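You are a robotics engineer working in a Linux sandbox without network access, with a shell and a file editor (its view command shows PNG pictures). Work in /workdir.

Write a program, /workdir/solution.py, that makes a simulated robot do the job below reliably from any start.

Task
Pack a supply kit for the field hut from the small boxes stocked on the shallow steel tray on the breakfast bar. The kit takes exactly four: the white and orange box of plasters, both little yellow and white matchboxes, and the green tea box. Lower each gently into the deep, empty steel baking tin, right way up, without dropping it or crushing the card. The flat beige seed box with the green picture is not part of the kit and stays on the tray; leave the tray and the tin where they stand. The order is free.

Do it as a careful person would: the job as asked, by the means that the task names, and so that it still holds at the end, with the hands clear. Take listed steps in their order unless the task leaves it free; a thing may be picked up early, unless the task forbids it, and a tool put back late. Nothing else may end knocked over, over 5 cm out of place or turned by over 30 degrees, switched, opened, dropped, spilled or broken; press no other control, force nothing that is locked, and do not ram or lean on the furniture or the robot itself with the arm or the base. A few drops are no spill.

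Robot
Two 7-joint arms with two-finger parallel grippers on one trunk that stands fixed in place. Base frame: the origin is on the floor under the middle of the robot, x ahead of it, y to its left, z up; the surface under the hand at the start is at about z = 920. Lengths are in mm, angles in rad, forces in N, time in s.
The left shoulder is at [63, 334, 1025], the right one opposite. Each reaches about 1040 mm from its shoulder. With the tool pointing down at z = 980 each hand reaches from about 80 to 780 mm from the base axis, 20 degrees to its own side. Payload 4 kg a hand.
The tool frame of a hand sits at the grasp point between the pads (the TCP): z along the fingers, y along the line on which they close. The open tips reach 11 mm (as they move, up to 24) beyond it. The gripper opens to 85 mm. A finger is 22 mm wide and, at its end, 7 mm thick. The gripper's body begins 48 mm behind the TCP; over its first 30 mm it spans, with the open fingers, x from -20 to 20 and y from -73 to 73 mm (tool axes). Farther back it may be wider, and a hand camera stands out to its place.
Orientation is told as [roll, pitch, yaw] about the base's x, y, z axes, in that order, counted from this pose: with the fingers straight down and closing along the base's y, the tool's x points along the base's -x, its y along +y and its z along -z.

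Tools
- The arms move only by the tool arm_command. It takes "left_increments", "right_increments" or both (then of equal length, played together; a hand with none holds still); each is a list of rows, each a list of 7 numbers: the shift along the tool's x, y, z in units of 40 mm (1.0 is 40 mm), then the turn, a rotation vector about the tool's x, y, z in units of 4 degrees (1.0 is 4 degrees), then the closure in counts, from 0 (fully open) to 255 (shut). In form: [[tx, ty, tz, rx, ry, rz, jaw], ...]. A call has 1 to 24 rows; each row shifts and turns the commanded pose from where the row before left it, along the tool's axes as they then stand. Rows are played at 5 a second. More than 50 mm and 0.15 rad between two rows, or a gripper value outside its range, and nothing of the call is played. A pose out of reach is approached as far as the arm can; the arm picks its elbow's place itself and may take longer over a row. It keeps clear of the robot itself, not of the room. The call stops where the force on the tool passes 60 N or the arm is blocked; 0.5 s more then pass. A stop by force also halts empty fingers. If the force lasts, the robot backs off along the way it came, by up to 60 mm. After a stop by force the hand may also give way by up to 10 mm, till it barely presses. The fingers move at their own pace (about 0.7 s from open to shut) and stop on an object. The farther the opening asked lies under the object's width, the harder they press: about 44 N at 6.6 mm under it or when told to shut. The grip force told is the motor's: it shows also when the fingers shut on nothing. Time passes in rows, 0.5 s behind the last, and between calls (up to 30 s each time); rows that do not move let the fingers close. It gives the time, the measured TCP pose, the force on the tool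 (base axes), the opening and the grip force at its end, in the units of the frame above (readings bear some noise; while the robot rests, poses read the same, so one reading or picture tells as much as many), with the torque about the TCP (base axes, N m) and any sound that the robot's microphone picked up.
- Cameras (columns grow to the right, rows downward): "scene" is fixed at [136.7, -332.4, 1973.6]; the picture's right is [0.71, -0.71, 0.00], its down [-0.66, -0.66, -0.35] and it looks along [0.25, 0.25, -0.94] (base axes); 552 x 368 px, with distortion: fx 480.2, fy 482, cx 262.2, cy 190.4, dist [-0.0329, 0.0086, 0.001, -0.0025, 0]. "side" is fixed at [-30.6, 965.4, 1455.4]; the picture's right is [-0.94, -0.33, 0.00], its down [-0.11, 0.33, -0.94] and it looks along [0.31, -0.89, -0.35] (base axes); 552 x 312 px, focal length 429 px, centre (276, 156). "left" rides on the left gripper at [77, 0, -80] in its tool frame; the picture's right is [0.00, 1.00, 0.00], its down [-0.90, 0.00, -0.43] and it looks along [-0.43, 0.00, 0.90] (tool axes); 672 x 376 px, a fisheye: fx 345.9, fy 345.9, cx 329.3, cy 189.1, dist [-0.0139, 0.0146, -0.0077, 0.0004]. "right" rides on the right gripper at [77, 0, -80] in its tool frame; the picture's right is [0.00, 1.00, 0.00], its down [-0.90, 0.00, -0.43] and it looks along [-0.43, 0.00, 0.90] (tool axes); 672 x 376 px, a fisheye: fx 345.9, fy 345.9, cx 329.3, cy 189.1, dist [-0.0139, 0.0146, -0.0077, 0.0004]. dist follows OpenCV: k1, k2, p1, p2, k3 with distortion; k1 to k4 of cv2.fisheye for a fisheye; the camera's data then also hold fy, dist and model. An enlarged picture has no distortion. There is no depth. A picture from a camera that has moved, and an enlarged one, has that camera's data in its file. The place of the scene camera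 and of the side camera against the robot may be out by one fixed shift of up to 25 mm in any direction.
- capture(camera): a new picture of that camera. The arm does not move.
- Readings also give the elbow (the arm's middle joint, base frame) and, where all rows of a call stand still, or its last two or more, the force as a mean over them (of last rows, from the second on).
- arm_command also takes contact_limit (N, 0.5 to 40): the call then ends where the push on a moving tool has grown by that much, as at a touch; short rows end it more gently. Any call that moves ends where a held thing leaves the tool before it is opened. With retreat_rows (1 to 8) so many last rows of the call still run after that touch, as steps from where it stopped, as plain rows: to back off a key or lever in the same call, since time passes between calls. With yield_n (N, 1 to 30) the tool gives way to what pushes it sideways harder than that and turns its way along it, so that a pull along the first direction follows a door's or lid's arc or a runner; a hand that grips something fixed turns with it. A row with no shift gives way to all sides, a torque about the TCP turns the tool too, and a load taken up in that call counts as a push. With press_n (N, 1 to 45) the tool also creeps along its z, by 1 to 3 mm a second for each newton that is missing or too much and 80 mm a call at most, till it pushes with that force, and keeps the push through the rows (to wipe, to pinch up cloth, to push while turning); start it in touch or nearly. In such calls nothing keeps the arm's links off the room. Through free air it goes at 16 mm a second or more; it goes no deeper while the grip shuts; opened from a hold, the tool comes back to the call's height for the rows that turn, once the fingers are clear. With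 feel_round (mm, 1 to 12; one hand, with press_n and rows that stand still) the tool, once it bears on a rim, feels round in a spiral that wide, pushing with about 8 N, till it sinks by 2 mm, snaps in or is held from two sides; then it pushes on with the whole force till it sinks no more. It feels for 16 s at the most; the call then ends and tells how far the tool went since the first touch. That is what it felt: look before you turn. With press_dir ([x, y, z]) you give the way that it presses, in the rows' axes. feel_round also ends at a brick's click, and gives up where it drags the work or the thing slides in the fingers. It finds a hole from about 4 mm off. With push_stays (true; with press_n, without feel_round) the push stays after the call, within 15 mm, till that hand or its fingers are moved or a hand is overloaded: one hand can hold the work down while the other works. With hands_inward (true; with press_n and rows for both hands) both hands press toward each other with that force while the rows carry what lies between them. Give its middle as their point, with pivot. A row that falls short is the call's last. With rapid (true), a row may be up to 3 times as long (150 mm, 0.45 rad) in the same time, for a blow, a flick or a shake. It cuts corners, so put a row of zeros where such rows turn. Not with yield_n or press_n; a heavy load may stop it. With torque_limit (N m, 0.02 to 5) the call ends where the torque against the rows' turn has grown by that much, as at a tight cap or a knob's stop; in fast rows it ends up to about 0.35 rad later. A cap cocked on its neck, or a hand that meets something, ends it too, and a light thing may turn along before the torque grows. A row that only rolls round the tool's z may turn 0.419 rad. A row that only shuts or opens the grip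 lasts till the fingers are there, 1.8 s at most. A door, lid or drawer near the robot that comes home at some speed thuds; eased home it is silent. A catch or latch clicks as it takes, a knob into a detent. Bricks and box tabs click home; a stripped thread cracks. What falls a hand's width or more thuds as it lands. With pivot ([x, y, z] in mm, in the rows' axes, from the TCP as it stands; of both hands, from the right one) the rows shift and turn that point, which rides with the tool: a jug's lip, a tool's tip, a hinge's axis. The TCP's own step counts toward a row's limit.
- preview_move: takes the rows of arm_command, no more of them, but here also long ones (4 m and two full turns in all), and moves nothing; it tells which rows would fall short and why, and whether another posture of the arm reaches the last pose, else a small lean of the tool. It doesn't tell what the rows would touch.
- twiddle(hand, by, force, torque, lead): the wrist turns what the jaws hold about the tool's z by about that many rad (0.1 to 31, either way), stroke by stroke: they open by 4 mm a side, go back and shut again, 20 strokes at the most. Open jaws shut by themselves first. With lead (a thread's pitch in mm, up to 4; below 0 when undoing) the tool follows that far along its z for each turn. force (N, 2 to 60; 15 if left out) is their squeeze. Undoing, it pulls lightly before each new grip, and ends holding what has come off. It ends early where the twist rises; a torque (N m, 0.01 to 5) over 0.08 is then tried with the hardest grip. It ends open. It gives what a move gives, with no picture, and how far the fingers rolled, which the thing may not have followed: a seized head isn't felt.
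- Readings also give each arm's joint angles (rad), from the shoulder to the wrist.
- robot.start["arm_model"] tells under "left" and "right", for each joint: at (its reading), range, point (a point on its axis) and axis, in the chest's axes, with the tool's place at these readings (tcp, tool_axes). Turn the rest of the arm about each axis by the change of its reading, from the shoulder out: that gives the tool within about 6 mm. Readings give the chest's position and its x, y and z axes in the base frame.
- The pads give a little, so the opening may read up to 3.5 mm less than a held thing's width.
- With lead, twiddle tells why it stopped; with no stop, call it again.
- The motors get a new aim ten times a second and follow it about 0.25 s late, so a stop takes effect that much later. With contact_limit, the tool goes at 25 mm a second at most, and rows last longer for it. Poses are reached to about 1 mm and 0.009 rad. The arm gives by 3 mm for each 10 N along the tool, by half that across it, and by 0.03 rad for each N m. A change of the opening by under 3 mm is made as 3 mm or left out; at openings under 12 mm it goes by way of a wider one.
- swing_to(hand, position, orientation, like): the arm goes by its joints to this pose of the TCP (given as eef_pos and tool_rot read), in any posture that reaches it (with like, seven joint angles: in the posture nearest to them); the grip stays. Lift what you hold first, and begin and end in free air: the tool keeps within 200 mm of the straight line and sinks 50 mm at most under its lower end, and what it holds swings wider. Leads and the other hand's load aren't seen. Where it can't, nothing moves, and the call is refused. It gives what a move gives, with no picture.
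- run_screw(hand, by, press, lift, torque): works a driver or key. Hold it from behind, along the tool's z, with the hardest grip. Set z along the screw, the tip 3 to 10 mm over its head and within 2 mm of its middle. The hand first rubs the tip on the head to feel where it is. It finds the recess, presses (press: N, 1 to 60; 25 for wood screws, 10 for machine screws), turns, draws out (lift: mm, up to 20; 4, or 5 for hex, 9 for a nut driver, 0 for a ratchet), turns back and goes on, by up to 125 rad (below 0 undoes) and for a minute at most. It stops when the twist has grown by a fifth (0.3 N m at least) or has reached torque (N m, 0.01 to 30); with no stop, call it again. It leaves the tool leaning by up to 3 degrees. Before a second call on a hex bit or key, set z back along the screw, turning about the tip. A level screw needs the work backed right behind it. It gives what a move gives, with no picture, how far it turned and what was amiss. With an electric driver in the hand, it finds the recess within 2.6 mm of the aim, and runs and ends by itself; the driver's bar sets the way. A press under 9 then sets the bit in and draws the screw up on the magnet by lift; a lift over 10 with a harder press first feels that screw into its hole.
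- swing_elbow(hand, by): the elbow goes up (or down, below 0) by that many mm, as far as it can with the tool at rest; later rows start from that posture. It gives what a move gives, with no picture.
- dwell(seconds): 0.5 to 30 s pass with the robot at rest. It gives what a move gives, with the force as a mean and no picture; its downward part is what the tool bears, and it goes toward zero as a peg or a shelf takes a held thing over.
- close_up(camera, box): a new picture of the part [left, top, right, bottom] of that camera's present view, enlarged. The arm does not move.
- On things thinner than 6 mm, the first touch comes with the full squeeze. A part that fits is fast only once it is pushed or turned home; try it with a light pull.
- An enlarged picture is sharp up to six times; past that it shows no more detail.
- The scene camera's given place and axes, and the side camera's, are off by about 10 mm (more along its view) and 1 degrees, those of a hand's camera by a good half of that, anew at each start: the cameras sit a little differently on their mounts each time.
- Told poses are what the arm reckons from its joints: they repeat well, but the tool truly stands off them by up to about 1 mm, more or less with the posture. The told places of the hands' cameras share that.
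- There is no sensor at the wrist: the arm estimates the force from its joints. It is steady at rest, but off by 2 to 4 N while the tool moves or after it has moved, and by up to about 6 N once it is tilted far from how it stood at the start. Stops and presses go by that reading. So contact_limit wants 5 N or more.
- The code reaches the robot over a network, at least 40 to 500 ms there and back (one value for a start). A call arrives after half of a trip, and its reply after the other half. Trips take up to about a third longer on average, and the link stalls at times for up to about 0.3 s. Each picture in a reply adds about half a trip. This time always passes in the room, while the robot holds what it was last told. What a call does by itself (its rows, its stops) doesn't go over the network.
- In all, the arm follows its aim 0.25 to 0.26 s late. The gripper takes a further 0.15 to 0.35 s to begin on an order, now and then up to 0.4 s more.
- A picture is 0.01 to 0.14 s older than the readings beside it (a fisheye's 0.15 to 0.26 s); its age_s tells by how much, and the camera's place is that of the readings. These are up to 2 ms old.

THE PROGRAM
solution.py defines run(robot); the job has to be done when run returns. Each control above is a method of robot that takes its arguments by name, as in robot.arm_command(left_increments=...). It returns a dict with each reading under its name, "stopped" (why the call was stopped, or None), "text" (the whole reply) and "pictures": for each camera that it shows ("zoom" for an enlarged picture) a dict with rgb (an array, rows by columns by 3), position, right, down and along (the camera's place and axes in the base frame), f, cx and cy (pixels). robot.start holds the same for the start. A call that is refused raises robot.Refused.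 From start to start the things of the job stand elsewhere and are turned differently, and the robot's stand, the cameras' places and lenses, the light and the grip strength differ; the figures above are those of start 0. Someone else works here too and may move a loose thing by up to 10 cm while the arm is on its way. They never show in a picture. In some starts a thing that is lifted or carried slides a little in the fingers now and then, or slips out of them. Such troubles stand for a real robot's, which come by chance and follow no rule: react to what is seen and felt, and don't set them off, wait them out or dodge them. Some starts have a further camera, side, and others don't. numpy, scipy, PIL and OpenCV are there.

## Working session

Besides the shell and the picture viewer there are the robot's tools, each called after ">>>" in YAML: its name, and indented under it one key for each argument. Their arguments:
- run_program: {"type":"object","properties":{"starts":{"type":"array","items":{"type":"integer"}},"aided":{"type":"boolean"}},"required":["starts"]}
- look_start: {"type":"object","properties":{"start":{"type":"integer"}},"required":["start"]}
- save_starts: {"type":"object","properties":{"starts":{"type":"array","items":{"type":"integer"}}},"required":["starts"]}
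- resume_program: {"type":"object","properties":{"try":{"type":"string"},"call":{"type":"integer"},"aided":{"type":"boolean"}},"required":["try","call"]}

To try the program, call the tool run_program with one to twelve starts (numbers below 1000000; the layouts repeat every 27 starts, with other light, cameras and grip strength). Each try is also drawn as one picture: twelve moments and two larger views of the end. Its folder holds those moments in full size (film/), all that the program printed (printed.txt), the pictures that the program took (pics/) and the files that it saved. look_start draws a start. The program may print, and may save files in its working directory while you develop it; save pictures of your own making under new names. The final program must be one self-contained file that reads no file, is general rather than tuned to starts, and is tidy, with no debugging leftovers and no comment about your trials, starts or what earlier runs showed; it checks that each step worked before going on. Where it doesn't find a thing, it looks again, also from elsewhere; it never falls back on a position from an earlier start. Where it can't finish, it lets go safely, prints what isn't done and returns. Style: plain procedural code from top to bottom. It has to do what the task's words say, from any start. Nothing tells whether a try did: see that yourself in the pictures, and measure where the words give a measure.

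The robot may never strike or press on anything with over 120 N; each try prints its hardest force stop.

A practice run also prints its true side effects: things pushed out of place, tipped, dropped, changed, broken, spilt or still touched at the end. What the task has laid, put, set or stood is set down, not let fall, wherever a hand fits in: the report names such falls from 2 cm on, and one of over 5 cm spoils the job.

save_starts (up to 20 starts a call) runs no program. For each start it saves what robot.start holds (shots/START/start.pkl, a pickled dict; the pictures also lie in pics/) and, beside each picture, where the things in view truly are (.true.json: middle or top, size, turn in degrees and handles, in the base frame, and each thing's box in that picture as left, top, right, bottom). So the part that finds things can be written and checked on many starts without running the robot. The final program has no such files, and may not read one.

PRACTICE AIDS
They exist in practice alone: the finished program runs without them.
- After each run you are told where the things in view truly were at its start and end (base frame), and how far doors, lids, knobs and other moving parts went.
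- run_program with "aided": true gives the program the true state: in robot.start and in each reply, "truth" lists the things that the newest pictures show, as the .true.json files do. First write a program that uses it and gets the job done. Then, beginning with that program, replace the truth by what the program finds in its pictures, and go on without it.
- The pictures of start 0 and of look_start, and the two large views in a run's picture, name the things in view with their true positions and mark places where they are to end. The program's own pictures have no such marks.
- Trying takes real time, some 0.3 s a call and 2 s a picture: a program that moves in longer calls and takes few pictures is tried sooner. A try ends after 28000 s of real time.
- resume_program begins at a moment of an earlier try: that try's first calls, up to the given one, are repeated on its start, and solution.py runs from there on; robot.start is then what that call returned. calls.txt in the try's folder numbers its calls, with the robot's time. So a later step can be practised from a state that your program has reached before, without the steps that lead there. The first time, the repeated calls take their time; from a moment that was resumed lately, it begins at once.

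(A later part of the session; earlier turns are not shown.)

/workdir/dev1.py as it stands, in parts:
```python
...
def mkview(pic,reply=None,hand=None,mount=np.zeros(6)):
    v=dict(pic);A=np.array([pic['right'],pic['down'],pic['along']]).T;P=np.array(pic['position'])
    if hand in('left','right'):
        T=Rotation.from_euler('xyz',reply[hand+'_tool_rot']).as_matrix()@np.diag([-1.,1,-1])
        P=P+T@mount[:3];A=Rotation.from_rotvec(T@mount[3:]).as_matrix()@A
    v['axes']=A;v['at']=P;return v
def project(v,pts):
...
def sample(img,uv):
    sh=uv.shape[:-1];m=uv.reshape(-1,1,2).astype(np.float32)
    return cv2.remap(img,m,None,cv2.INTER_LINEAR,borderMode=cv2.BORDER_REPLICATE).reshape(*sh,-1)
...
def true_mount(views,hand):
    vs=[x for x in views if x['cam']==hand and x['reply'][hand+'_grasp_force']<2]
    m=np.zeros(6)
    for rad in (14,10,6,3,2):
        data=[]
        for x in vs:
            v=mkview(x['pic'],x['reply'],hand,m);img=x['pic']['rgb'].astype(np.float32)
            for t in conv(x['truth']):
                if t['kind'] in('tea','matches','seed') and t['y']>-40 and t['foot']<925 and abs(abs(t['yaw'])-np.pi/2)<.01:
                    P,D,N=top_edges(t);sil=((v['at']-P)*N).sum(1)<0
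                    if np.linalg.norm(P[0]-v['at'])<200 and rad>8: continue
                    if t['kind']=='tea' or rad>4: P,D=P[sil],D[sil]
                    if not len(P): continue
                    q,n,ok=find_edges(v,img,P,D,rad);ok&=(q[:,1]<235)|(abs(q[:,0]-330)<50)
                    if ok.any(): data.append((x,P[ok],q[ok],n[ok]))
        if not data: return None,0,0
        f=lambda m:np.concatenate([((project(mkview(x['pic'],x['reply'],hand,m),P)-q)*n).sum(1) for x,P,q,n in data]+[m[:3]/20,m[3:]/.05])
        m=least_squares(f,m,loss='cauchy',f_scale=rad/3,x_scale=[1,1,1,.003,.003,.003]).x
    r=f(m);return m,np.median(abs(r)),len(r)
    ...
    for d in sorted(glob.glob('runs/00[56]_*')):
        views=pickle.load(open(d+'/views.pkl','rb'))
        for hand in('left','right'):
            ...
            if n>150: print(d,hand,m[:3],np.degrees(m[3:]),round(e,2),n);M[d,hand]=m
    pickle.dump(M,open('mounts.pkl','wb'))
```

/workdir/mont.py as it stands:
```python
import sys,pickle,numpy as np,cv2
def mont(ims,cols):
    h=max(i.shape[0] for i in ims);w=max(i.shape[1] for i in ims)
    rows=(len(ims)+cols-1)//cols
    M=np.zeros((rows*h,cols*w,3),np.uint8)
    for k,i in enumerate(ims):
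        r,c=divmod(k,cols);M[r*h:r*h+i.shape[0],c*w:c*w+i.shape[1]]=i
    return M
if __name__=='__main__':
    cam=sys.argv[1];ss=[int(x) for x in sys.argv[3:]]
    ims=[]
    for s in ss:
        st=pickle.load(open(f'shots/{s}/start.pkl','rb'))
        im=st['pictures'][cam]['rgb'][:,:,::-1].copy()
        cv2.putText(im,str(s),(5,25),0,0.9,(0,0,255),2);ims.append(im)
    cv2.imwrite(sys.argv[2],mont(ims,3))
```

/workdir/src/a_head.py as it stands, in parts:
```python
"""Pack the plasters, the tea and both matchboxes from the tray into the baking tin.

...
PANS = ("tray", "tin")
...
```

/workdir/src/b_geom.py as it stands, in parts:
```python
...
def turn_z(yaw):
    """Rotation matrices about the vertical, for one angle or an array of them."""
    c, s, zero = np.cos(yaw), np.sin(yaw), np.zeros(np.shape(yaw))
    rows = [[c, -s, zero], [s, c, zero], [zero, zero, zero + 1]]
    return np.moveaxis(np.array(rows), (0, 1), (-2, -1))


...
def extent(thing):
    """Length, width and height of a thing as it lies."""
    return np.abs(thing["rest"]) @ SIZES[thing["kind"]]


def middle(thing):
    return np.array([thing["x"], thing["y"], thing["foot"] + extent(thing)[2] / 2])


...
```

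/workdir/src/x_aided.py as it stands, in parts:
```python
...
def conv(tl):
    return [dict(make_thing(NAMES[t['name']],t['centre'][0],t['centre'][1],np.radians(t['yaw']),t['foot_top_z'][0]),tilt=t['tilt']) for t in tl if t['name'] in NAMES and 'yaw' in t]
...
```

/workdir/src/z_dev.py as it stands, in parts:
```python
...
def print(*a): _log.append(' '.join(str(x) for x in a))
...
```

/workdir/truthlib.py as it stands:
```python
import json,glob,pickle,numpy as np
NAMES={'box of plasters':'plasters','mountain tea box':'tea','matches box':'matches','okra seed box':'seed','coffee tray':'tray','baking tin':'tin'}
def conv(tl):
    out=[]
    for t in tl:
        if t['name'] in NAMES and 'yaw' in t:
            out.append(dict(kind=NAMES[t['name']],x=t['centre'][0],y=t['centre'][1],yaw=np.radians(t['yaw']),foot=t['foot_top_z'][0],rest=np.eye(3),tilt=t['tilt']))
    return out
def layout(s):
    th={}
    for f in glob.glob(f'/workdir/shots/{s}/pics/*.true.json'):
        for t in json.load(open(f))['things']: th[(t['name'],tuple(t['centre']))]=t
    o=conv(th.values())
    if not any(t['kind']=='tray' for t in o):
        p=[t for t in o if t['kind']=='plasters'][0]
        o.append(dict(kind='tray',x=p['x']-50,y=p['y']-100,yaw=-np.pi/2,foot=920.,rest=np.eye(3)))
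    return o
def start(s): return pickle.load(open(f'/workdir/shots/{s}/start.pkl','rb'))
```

View /workdir/v/a.png

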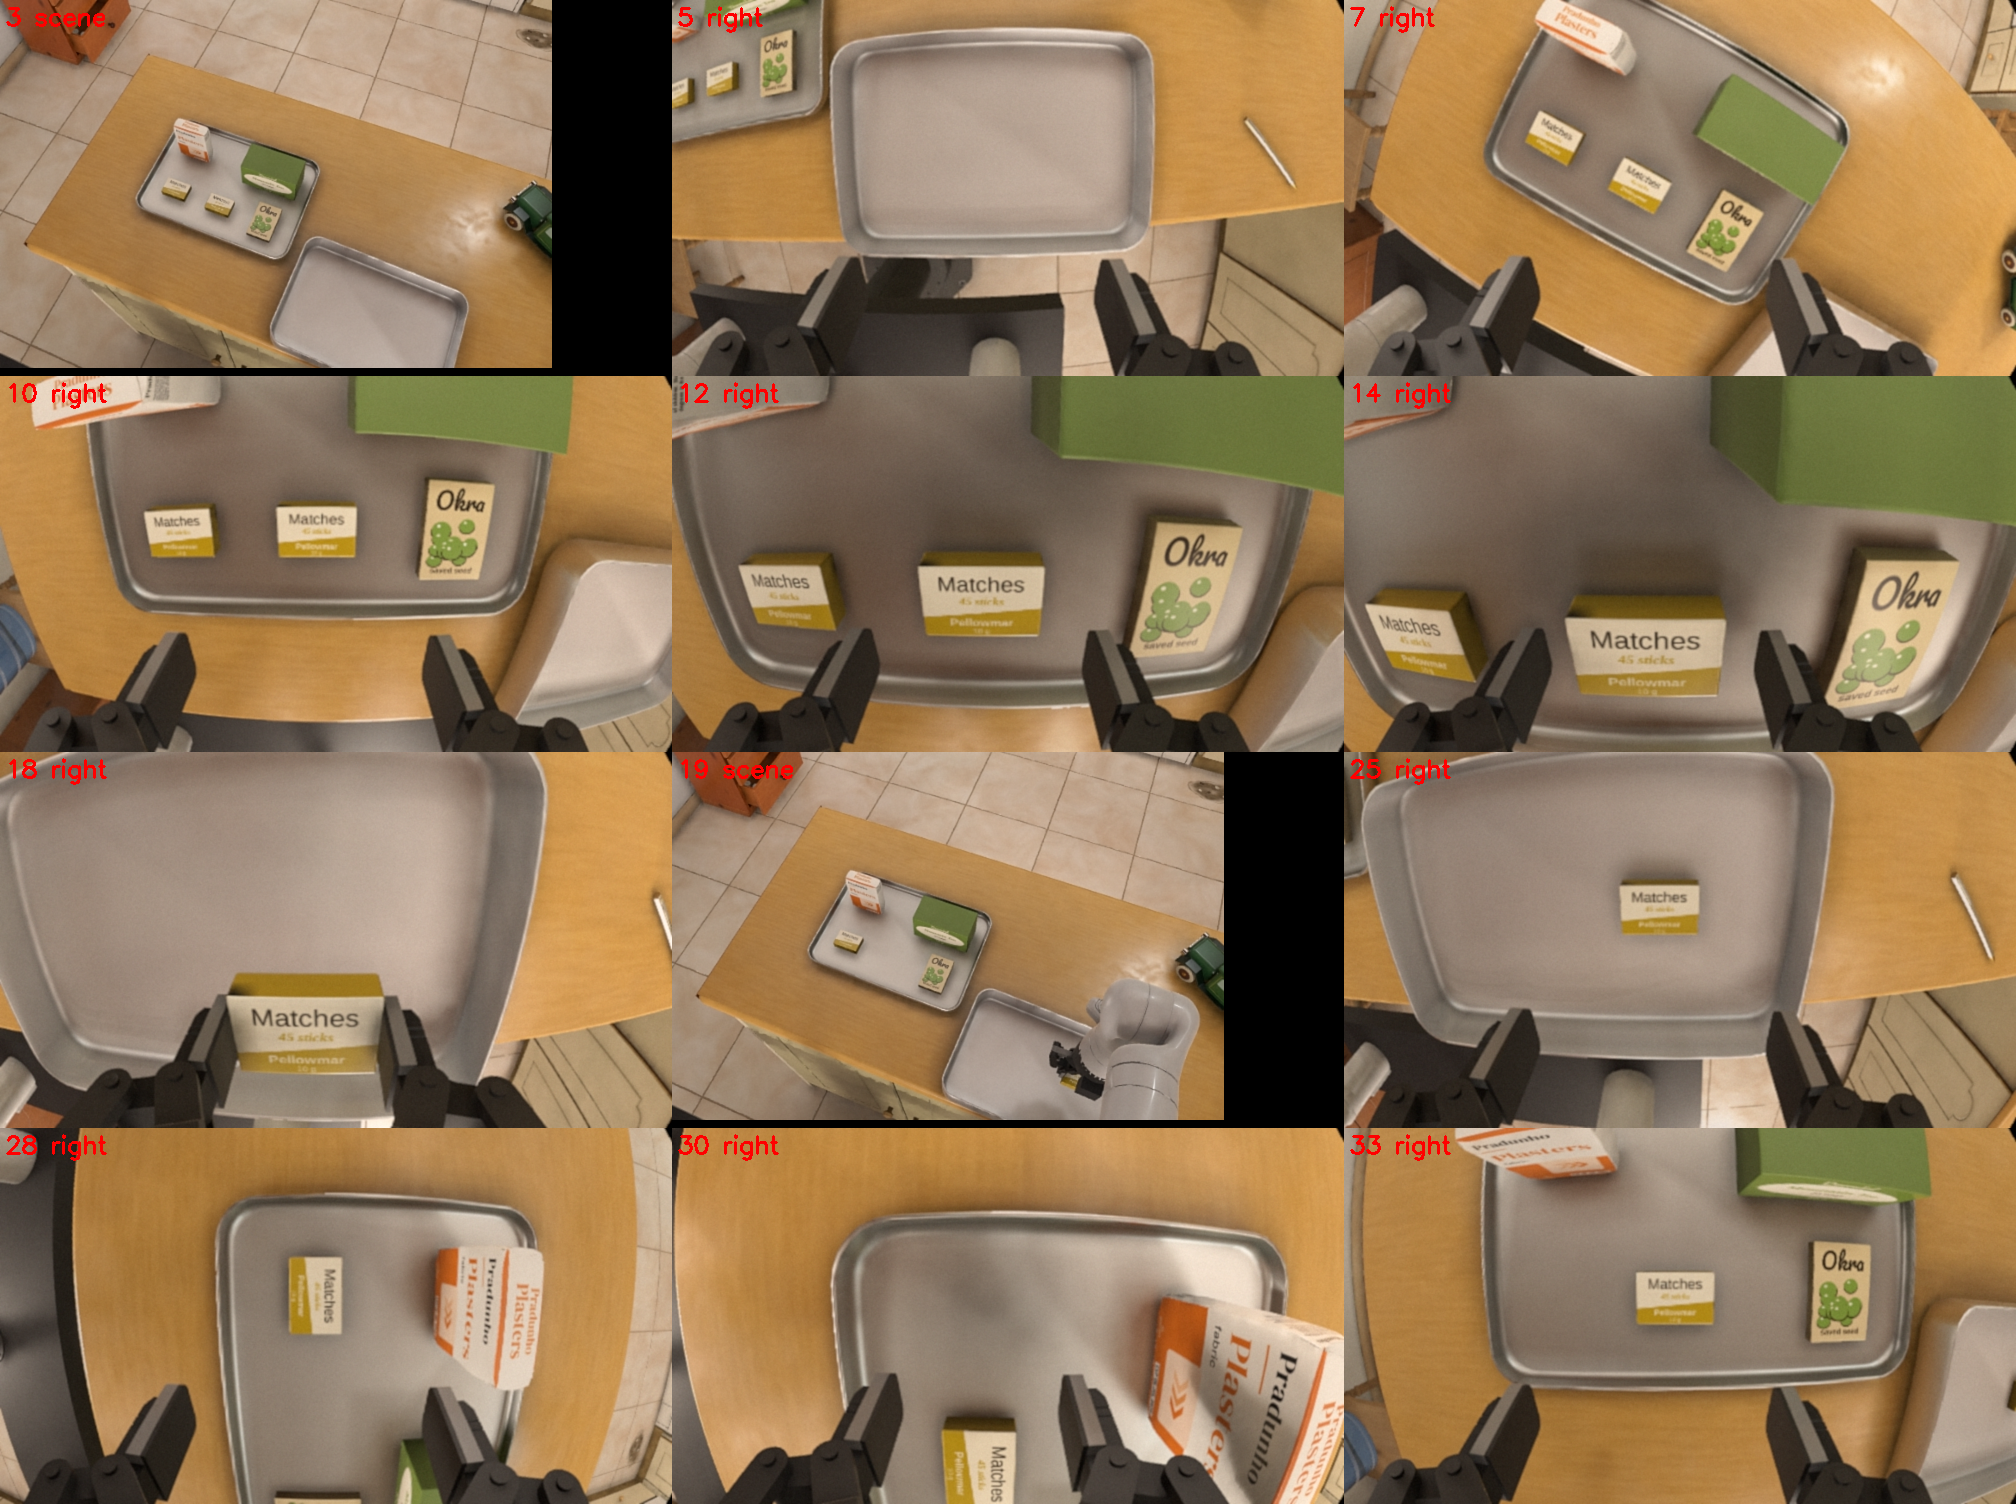

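```bash
cd /workdir && export OMP_NUM_THREADS=1 && cat > dev3.py <<'E'
from dev1 import *
M=pickle.load(open('mounts.pkl','rb'))
for d in sorted(glob.glob('runs/007_*')):
    views=pickle.load(open(d+'/views.pkl','rb'))
    for hand in('left','right'):
        m,e,n=true_mount(views,hand)
        if n>150: print(d,hand,m[:3],np.degrees(m[3:]),round(e,2),n);M[d,hand]=m
pickle.dump(M,open('mounts.pkl','wb'))
E
python3 dev3.py
cat > dev4.py <<'E'
from dev1 import *
from mont import mont
M=pickle.load(open('mounts.pkl','rb'));best={}
for d in sorted(glob.glob('runs/00[567]_*')):
    for x in pickle.load(open(d+'/views.pkl','rb')):
        h=x['cam']
        if (d,h) not in M or x['reply'][h+'_grasp_force']>2: continue
        v=mkview(x['pic'],x['reply'],h,M[d,h])
        for t in conv(x['truth']):
            if t['kind'] in PANS or t['tilt']>2: continue
            H=extent(t)/2;R=turn_z(t['yaw'])
            for ax in range(3):
                for sg in(-1,1):
                    n=sg*np.eye(3)[ax];c=middle(t)+R@(n*H);w=v['at']-c;cs=w@R@n/np.linalg.norm(w)
                    if cs<.15: continue
                    up=np.eye(3)[2] if ax<2 else np.eye(3)[1];rt=np.cross(up,n)
                    a,b=abs(rt)@H,abs(up)@H
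                    U,W=np.meshgrid(np.arange(-a-4,a+4,.33),np.arange(b+4,-b-4,-.33))
                    uv=project(v,c+(U[::30,::30,None]*rt+W[::30,::30,None]*up)@R.T)
                    if uv.min()<2 or uv[...,0].max()>670 or uv[...,1].max()>300: continue
                    q=cs**2/np.linalg.norm(w);k=(t['kind'],ax,sg)
                    if q>best.get(k,(0,))[0]:
                        uv=project(v,c+(U[...,None]*rt+W[...,None]*up)@R.T).astype(np.float32)
                        best[k]=(q,cv2.remap(x['pic']['rgb'],uv,None,cv2.INTER_CUBIC)[:,:,::-1].copy())
ims=[]
for kd in('matches','tea','plasters','seed'):
    for f in((2,1),(1,-1),(1,1),(0,-1),(0,1)):
        im=best.get((kd,*f),(0,np.zeros((50,50,3),np.uint8)))[1];im=np.pad(im,((22,0),(0,0),(0,0)));cv2.putText(im,str(f),(2,16),0,.5,(255,255,255),1);ims.append(im)
cv2.imwrite('v/a.png',mont(ims,5))
E
python3 dev4.py
```

```text
runs/007_start27 right [-4.54 -2.63  4.85] [ 0.13  0.29 -0.05] 0.29 512
runs/007_start30 right [ 14.14   1.99 -10.58] [ 0.71 -0.26 -0.7 ] 0.26 552
runs/007_start31 right [-8.29  0.24 11.15] [ 0.65 -0.35 -0.14] 0.29 504
runs/007_start34 right [ 4.48 -4.41 -1.56] [-0.39 -1.07  0.08] 0.21 360
runs/007_start35 right [ 0.61 -5.39 10.27] [ 0.05 -0.52  0.05] 0.23 503
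runs/007_start38 right [7.   2.01 3.12] [-0.58 -0.25 -0.68] 0.26 552
runs/007_start40 right [-6.28  2.28  5.82] [ 0.6  -0.72  0.19] 0.44 544
runs/007_start41 right [ 7.37  3.17 -8.62] [-0.11  0.12 -0.55] 0.34 470
runs/007_start44 right [-0.31 -0.33 -2.38] [-0.59 -0.2  -0.19] 0.33 605
runs/007_start48 right [19.62 16.19 12.64] [ 1.42 -5.48  2.12] 0.89 187
runs/007_start49 left [1.19 5.07 1.28] [ 0.02 -0.49 -0.87] 0.48 388
runs/007_start49 right [-1.27 -2.07  3.35] [ 0.36 -0.42  0.44] 0.23 215
runs/007_start52 left [-1.72  1.57 -3.52] [ 0.01 -0.13 -0.66] 1.03 314
runs/007_start52 right [-3.79 -3.16  7.42] [-0.26 -0.35 -0.04] 0.26 282
```

View /workdir/v/a.png

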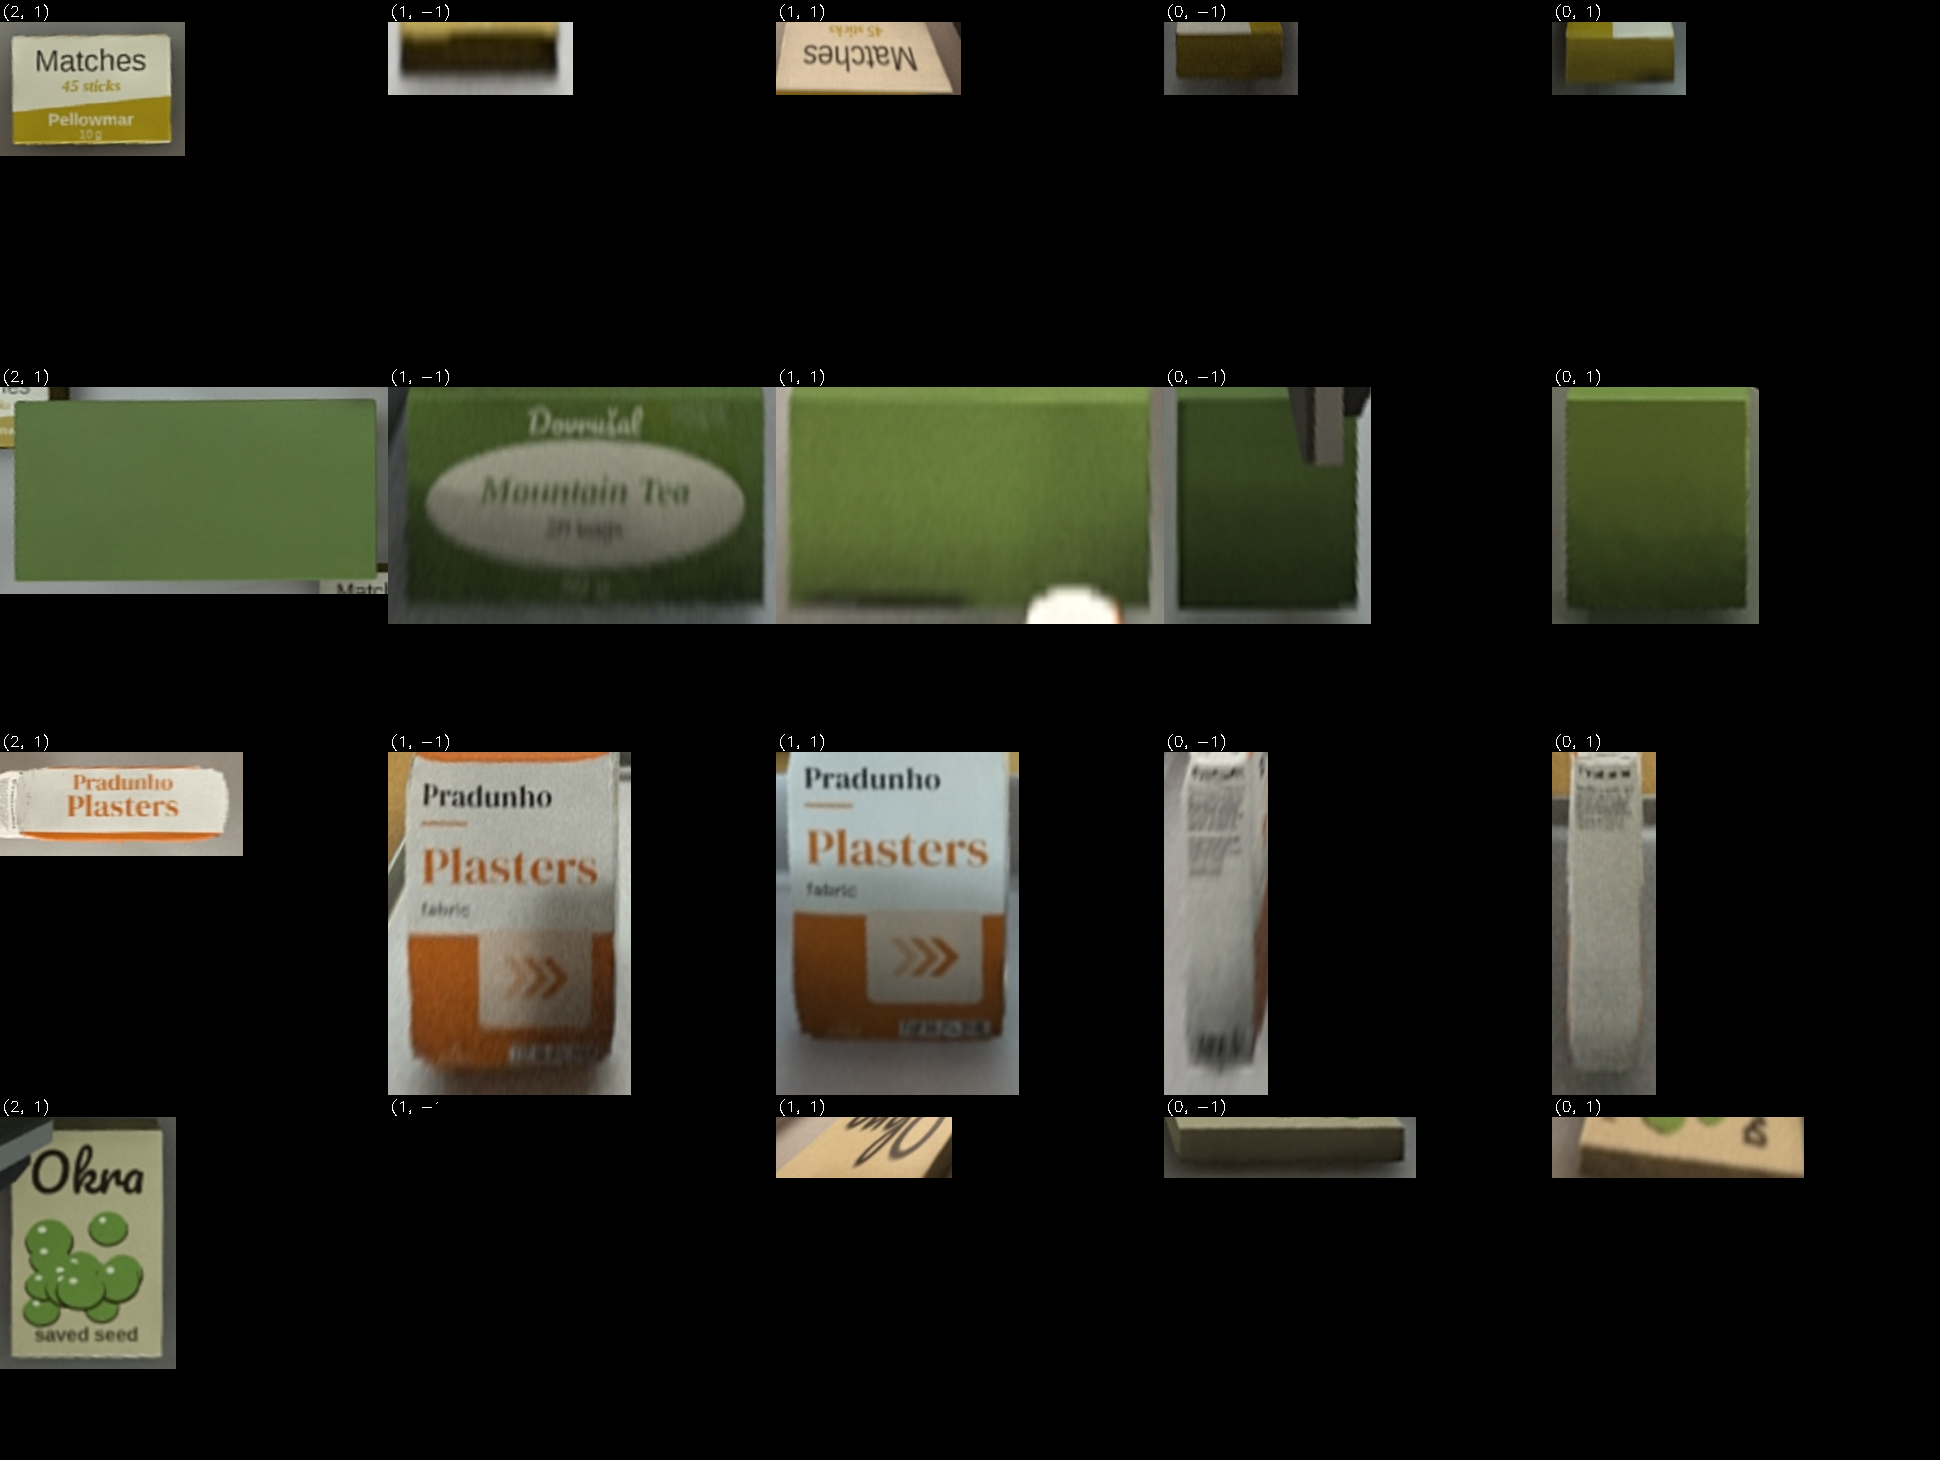

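```bash
cd /workdir && export OMP_NUM_THREADS=1 && cat > dev5.py <<'E'
from dev1 import *
M=pickle.load(open('mounts.pkl','rb'));M.pop(('runs/007_start48','right'),None);pickle.dump(M,open('mounts.pkl','wb'))
P={'m_white':('matches',[(20,3,8),(-22,3,8),(0,16,8)],(0,0,1)),'m_yel':('matches',[(22,-12,8),(-22,-13,8)],(0,0,1)),
'm_side':('matches',[(10,18,0),(-10,18,0)],(0,1,0)),'m_side2':('matches',[(26.5,5,0),(26.5,-5,0)],(1,0,0)),
't_top':('tea',[(30,0,35),(-30,0,35)],(0,0,1)),'t_side':('tea',[(-60,0,0),(-60,10,-20)],(-1,0,0)),'t_lab':('tea',[(40,-30,-8),(-40,-30,-8)],(0,-1,0)),
'p_or':('plasters',[(-24,-13,-25),(-22,-13,-35)],(0,-1,0)),'p_wh':('plasters',[(24,-13,28),(15,-13,26)],(0,-1,0)),
's_be':('seed',[(20,-24,6),(-18,12,6)],(0,0,1)),'s_gr':('seed',[(0,-17,6),(10,-12,6)],(0,0,1)),
'tray':('tray',[(x,y,-6) for x in(-130,-50,50,130) for y in (-85,-10)],(0,0,1)),'tin':('tin',[(x,y,-21) for x in(-120,-50,50,120) for y in (-70,0,70)],(0,0,1)),
'wood':('tray',[(x,135,-10) for x in(-130,-50,50)]+[(-190,y,-10) for y in(-50,50)],(0,0,1))}
D=[]
for d in sorted(glob.glob('runs/00[567]_*')):
    for i,x in enumerate(pickle.load(open(d+'/views.pkl','rb'))):
        h=x['cam']
        if (d,h) not in M or x['reply'][h+'_grasp_force']>2: continue
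        v=mkview(x['pic'],x['reply'],h,M[d,h]);img=cv2.GaussianBlur(x['pic']['rgb'].astype(np.float32),(0,0),.8)
        for t in conv(x['truth']):
            for name,(kd,pts,n) in P.items():
                if kd!=t['kind'] or t['tilt']>2: continue
                R=turn_z(t['yaw']);W=np.array(pts)@R.T+middle(t);w=v['at']-W[0]
                if w@R@n/np.linalg.norm(w)<.3: continue
                uv=project(v,W);ok=(uv.min(1)>3)&(uv[:,0]<668)&(uv[:,1]<240)
                if ok.sum()>=min(2,len(pts)): D.append((d,h,i,name,np.median(sample(img,uv[ok]),0)))
pickle.dump(D,open('cols.pkl','wb'))
S=np.full((900,1500,3),255,np.uint8)
C={'m_white':(255,0,255),'m_yel':(0,200,200),'m_side':(0,120,120),'m_side2':(0,120,120),'t_top':(0,200,0),'t_side':(0,100,0),'t_lab':(200,200,0),'p_or':(0,0,255),'p_wh':(255,0,0),'s_be':(120,160,200),'s_gr':(100,255,100),'tray':(0,0,0),'tin':(120,120,120),'wood':(0,110,255)}
for k,wb in enumerate((0,1)):
  for d,h,i,name,c in D:
    if wb:
        ref=np.median([np.log(e[4]+6)-np.log(e[4]+6).mean() for e in D if e[:2]==(d,h) and e[3] in('tin','tray')],0)
    l=np.log(c+6)-(ref if wb else 0);u,w=l[0]-l[1],l[1]-l[2]
    cv2.circle(S,(int(k*750+300+u*400),int(800-w*330)),2,C[name],-1)
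  for g in np.arange(-.6,1.01,.2): cv2.putText(S,'%.1f'%g,(int(k*750+290+g*400),890),0,.4,(0,0,0))
  for g in np.arange(-.2,2.3,.2): cv2.putText(S,'%.1f'%g,(k*750+5,int(803-g*330)),0,.4,(0,0,0))
cv2.imwrite('v/a.png',S)
for name in P:
    a=np.array([e[4] for e in D if e[3]==name]);print(name,len(a),np.percentile(a.max(1),[2,50,98]))
E
python3 dev5.py
```

```text
m_white 276 [133.03 201.13 254.31]
m_yel 231 [118.74 158.23 213.68]
m_side 45 [ 66.28  97.76 134.11]
m_side2 53 [58.34 76.03 99.27]
t_top 92 [ 96.72 123.42 168.84]
t_side 6 [34.36 43.89 48.93]
t_lab 1 [104.37 104.37 104.37]
p_or 37 [ 75.54 135.89 230.09]
p_wh 25 [141.66 203.41 254.91]
s_be 70 [136.78 183.86 237.27]
s_gr 86 [102.71 137.1  205.38]
tray 224 [ 68.43 119.55 181.81]
tin 112 [118.21 168.39 236.52]
wood 157 [104.99 151.32 226.08]
```

View /workdir/v/a.png

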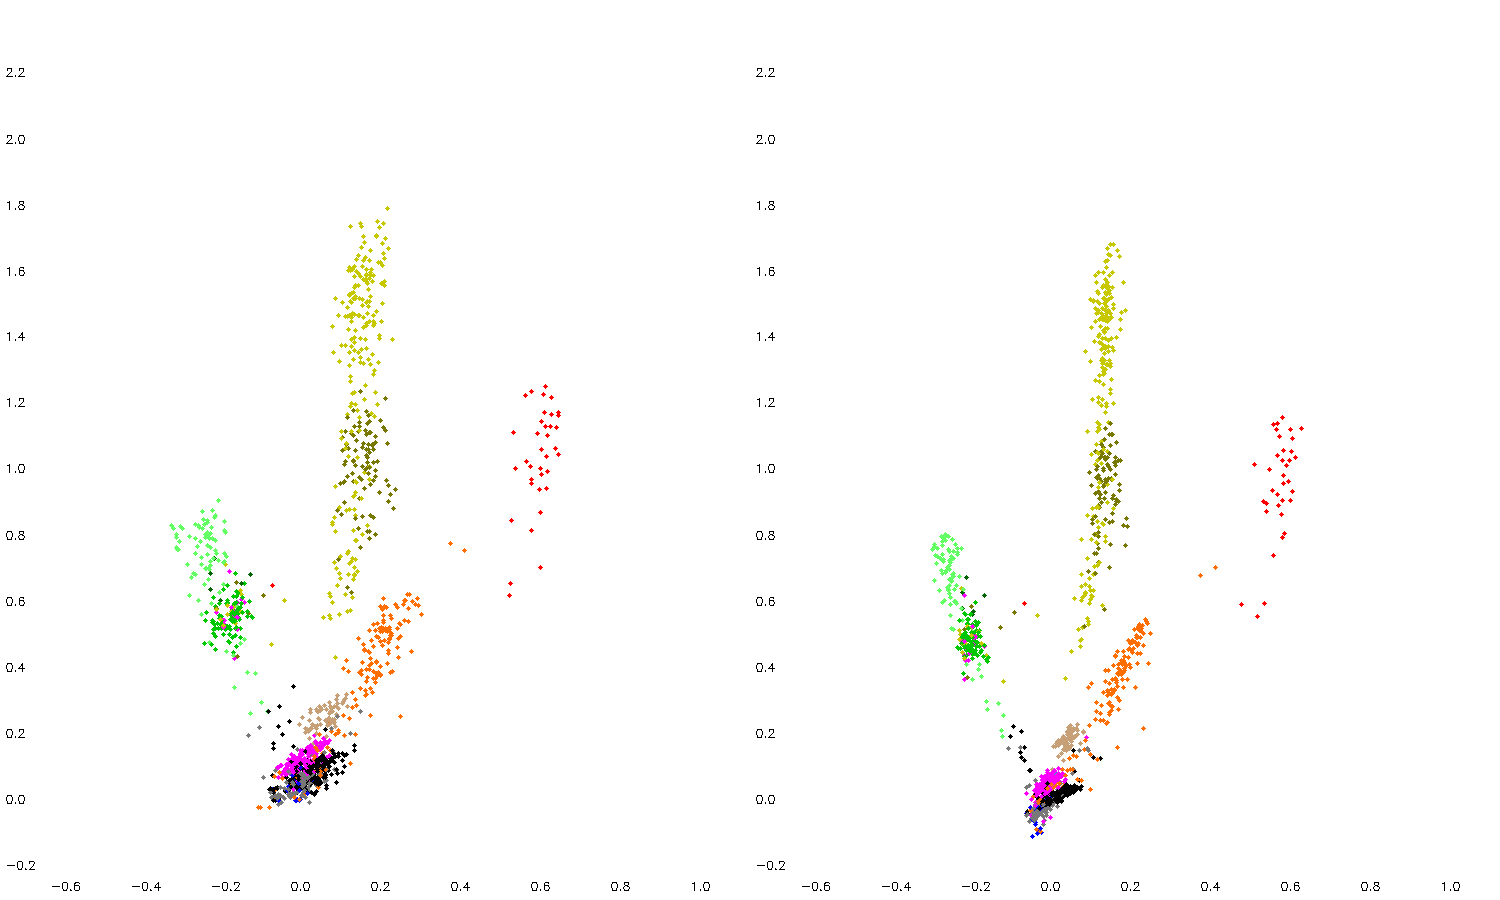

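```bash
cd /workdir && for d in runs/00[67]_*; do echo -n "${d#runs/}: "; awk '/^PLAN/{printf "| %s ",substr($2,1,1); mx=0} /^ +T /{if($NF+0>mx)mx=$NF+0} /^set/{gsub(/[\[\]]/," "); printf "tilt%d dz%s ",mx,$5}' $d/log.txt; echo; done
python3 - <<'E'
import pickle,cv2,glob
from mont import mont
ims=[]
for d in ['runs/007_start31','runs/007_start34','runs/007_start38','runs/007_start49']:
  V=pickle.load(open(d+'/views.pkl','rb'))
  I=[i for i,x in enumerate(V) if x['cam']!='scene' and x['reply'][x['cam']+'_grasp_force']>2][-2:]
  for i in I:
    for x in (V[i-2],V[i]):
      im=cv2.resize(x['pic']['rgb'][:,:,::-1],None,fx=.7,fy=.7,interpolation=cv2.INTER_AREA);ims.append(im)
cv2.imwrite('v/a.png',mont(ims,4))
E
```

```text
006_start11: | p tilt0 dz0.35 
006_start12: | p tilt0 dz0.23 | t tilt1 dz5.76 | m tilt0 dz0.76 | m tilt1 dz3.17 
006_start16: | p tilt1 dz-0.36 | t tilt1 dz0.69 | m tilt1 dz0.17 
006_start2: | p tilt1 dz-0.31 | t tilt0 dz0.41 | m tilt1 dz0.17 | m tilt1 dz0.38 
006_start20: | p tilt0 dz-0.31 | t tilt1 dz0.81 | m tilt1 dz0.52 | m tilt0 dz0.38 
006_start22: 
006_start3: 
006_start6: | p tilt0 dz-0.91 | t tilt0 dz0.39 | m tilt0 dz0.28 | m tilt0 dz0.07 
006_start7: 
006_start9: | p tilt1 dz-0.01 | t tilt1 dz0.91 | m tilt1 dz0.88 | m tilt0 dz0.38 
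007_start27: | m tilt1 dz0.68 | m tilt0 dz0.68 | t tilt1 dz16.71 | p tilt1 dz0.91 
007_start30: | m tilt1 dz0.98 | m tilt0 dz0.68 | t tilt0 dz15.97 | p tilt1 dz1.15 
007_start31: | m tilt0 dz-0.14 | m tilt0 dz-0.02 | t tilt0 dz0.69 | p tilt1 dz-0.51 
007_start34: | m tilt1 dz1.06 | m tilt0 dz0.68 | t tilt0 dz0.69 | p tilt1 dz0.29 
007_start35: | m tilt1 dz0.68 | m tilt1 dz0.58 | t tilt0 dz16.11 | p tilt1 dz0.18 
007_start38: | m tilt1 dz1.36 | m tilt1 dz0.37 | t tilt1 dz4.31 | t tilt0 dz0.69 | p tilt1 dz-0.38 
007_start40: | m tilt0 dz-0.12 | m tilt1 dz1.18 | t tilt1 dz16.71 | p tilt1 dz0.38 
007_start41: | m tilt0 dz0.38 | m tilt1 dz0.08 | t tilt0 dz0.11 | p tilt1 dz0.09 
007_start44: | m tilt1 dz0.18 | m tilt0 dz0.38 | t tilt0 dz17.17 | p tilt0 dz-0.85 
007_start48: | m tilt1 dz0.28 | m | m | m tilt0 dz0.38 | t tilt1 dz0.07 | p tilt0 dz0.89 
007_start49: | m tilt1 dz0.66 | m tilt0 dz0.22 | t tilt1 dz0.35 | p tilt1 dz0.35 
007_start52: | m | m tilt0 dz0.58 | m tilt1 dz0.67 | t tilt0 dz15.99 | p tilt0 dz0.95 
```

View /workdir/v/a.png

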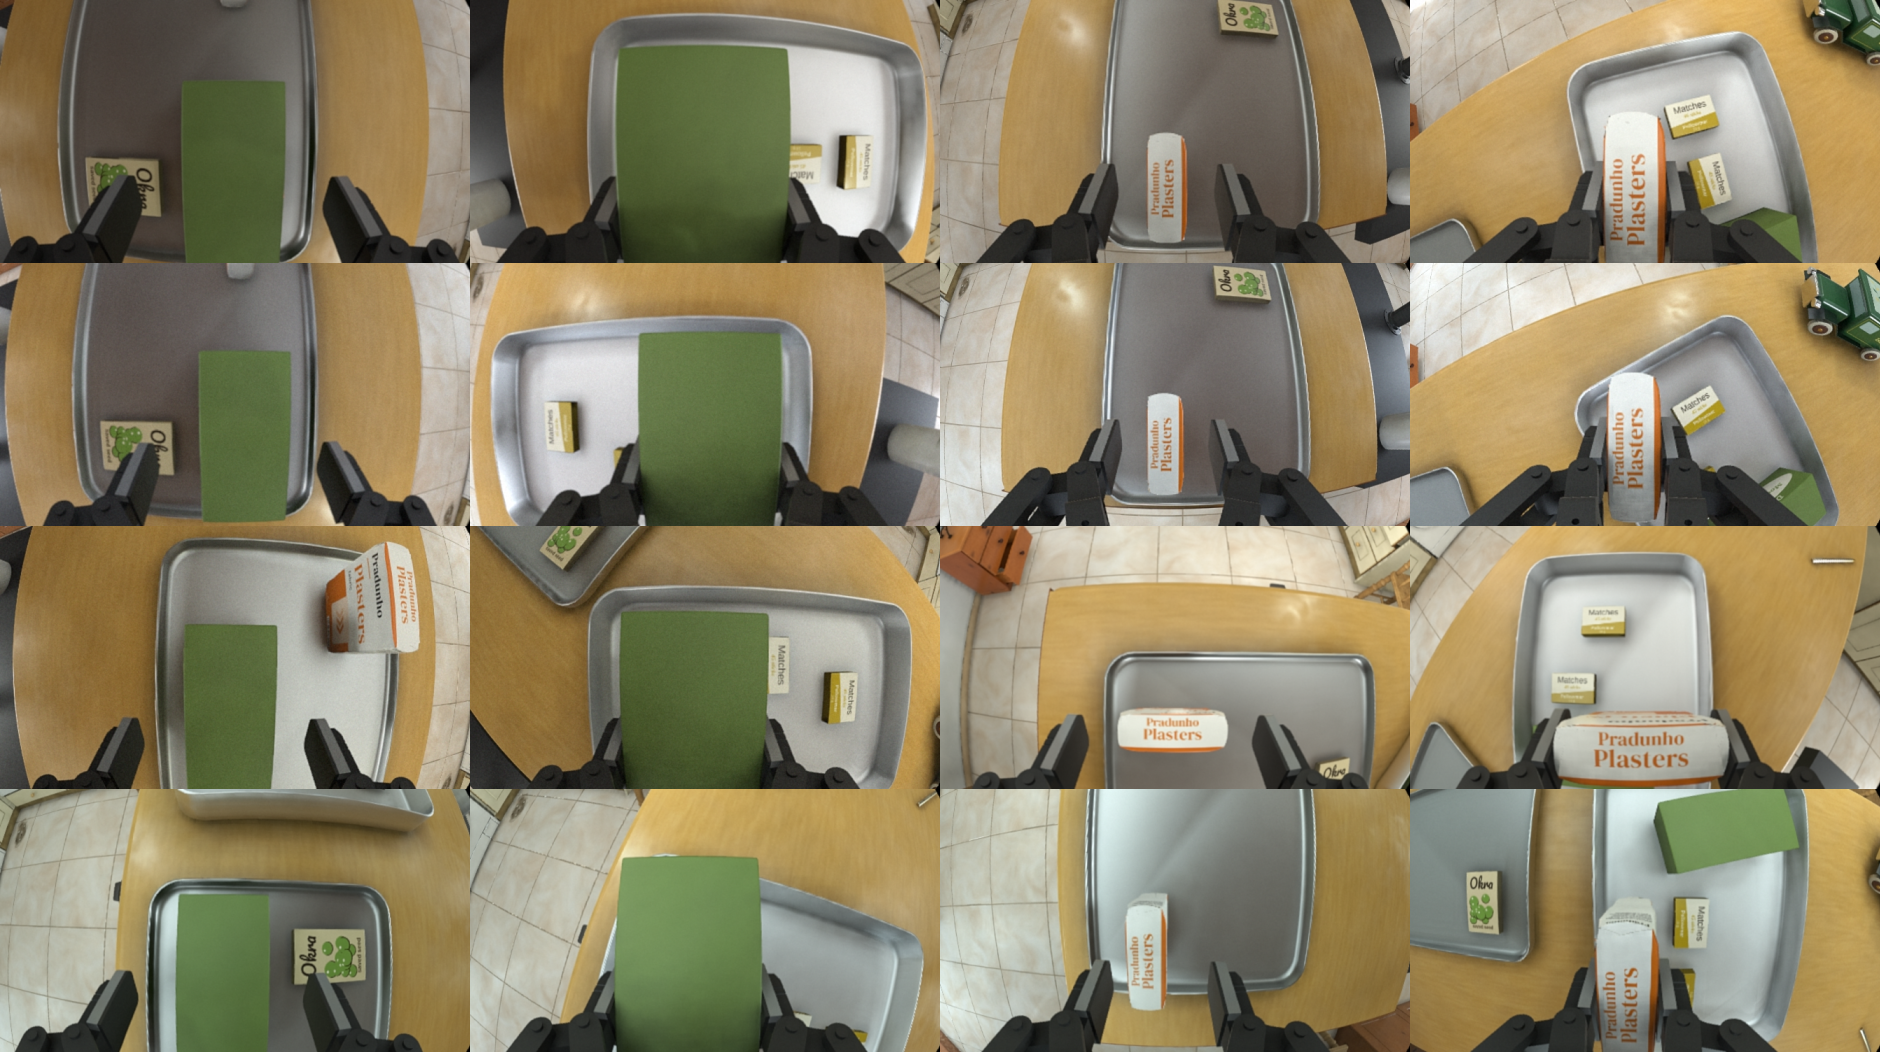

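```bash
cd /workdir && export OMP_NUM_THREADS=1 && python3 - <<'E'
s=open('dev5.py').read()
s=s[:s.index("pickle.dump(D")]
s=s.replace("(0,0),.8)\n","(0,0),.8)\n        px=img[::6,::6].reshape(-1,3);px=px[(px.max(1)>60)&(px.max(1)<245)];g=np.ones(3)\n        for lim in(.25,.12):\n            q=px*g;m=np.median((q/q.mean(1,keepdims=True))[np.ptp(q,axis=1)<lim*q.max(1)],0);g=g/m\n        img=cv2.cvtColor((img*g/255).astype(np.float32),cv2.COLOR_RGB2HSV);img[...,0]=(img[...,0]+90)%360-90\n")
s+='''
for name in P:
    a=np.array([e[4] for e in D if e[3]==name]);print(name.ljust(8),len(a),'hue',np.percentile(a[:,0],[2,10,50,90,98]).round(),'sat',np.percentile(a[:,1],[2,10,50,90,98]))
'''
exec(s)
E
```

```text
m_white  276 hue [ 38.  45.  57. 111. 157.] sat [0.02 0.03 0.07 0.11 0.42]
m_yel    231 hue [46. 47. 50. 52. 85.] sat [0.41 0.5  0.8  0.85 0.87]
m_side   45 hue [44. 46. 50. 51. 85.] sat [0.43 0.61 0.71 0.75 0.77]
m_side2  53 hue [46. 46. 48. 50. 50.] sat [0.55 0.61 0.71 0.77 0.79]
t_top    92 hue [81. 83. 85. 93. 94.] sat [0.36 0.37 0.41 0.45 0.47]
t_side   6 hue [79. 80. 82. 89. 89.] sat [0.5  0.5  0.52 0.55 0.57]
t_lab    1 hue [43. 43. 43. 43. 43.] sat [0.15 0.15 0.15 0.15 0.15]
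p_or     37 hue [23. 25. 26. 28. 38.] sat [0.68 0.76 0.83 0.85 0.87]
p_wh     25 hue [ 31.  40. 205. 234. 236.] sat [0.01 0.01 0.04 0.1  0.11]
s_be     70 hue [40. 43. 46. 53. 62.] sat [0.12 0.15 0.22 0.26 0.27]
s_gr     86 hue [ 82.  83.  86.  95. 103.] sat [0.2  0.33 0.53 0.56 0.58]
tray     224 hue [ -6.  11.  59. 176. 218.] sat [0.01 0.02 0.03 0.08 0.21]
tin      112 hue [ -0.  24.  86. 216. 230.] sat [0.01 0.01 0.02 0.13 0.2 ]
wood     157 hue [ 33.  35.  37. 133. 214.] sat [0.02 0.05 0.41 0.53 0.56]
```

```bash
cd /workdir && export OMP_NUM_THREADS=1 && cat > dev6.py <<'E'
from dev1 import *
from mont import mont
M=pickle.load(open('mounts.pkl','rb'));acc={}
for d in sorted(glob.glob('runs/00[567]_*')):
    for x in pickle.load(open(d+'/views.pkl','rb')):
        h=x['cam']
        if (d,h) not in M or x['reply'][h+'_grasp_force']>2: continue
        v=mkview(x['pic'],x['reply'],h,M[d,h])
        for t in conv(x['truth']):
            if t['kind'] not in('plasters','matches','seed') or t['tilt']>2 or abs(t['yaw']+np.pi/2)>.01: continue
            H=extent(t)/2;R=turn_z(t['yaw'])
            for ax in range(3):
                for sg in(-1,1):
                    n=sg*np.eye(3)[ax];c=middle(t)+R@(n*H);w=v['at']-c;cs=w@R@n/np.linalg.norm(w)
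                    if cs<(.85 if ax==2 else .3) or (ax<2 and t['kind']!='plasters'): continue
                    up=np.eye(3)[2] if ax<2 else np.eye(3)[1];rt=np.cross(up,n)
                    a,b=abs(rt)@H,abs(up)@H
                    U,W=np.meshgrid(np.arange(-a-10,a+10,.2),np.arange(b+10,-b-10,-.2))
                    uv=project(v,c+(U[...,None]*rt+W[...,None]*up)@R.T).astype(np.float32)
                    if uv.min()<2 or uv[...,0].max()>670 or uv[...,1].max()>300: continue
                    acc.setdefault((t['kind'],ax,sg,a,b),[]).append(cv2.remap(x['pic']['rgb'],uv,None,cv2.INTER_CUBIC)[:,:,::-1])
ims=[]
for k,L in sorted(acc.items()):
    im=np.median(L,0).astype(np.uint8).copy();a,b=k[3:]
    cv2.rectangle(im,(50,50),(int(50+a*10),int(50+b*10)),(255,0,0),1)
    for g in range(-50,51,10):
        cv2.putText(im,str(g),(int(45+(a+g)*5),im.shape[0]-4),0,.35,(0,0,0));cv2.putText(im,str(g),(2,int(54+(b-g)*5)),0,.35,(0,0,0))
    cv2.putText(im,str(k[:3])+str(len(L)),(2,16),0,.5,(255,255,255),1);ims.append(im)
cv2.imwrite('v/a.png',mont(ims,4))
E
python3 dev6.py
```

```text
(no output)
```

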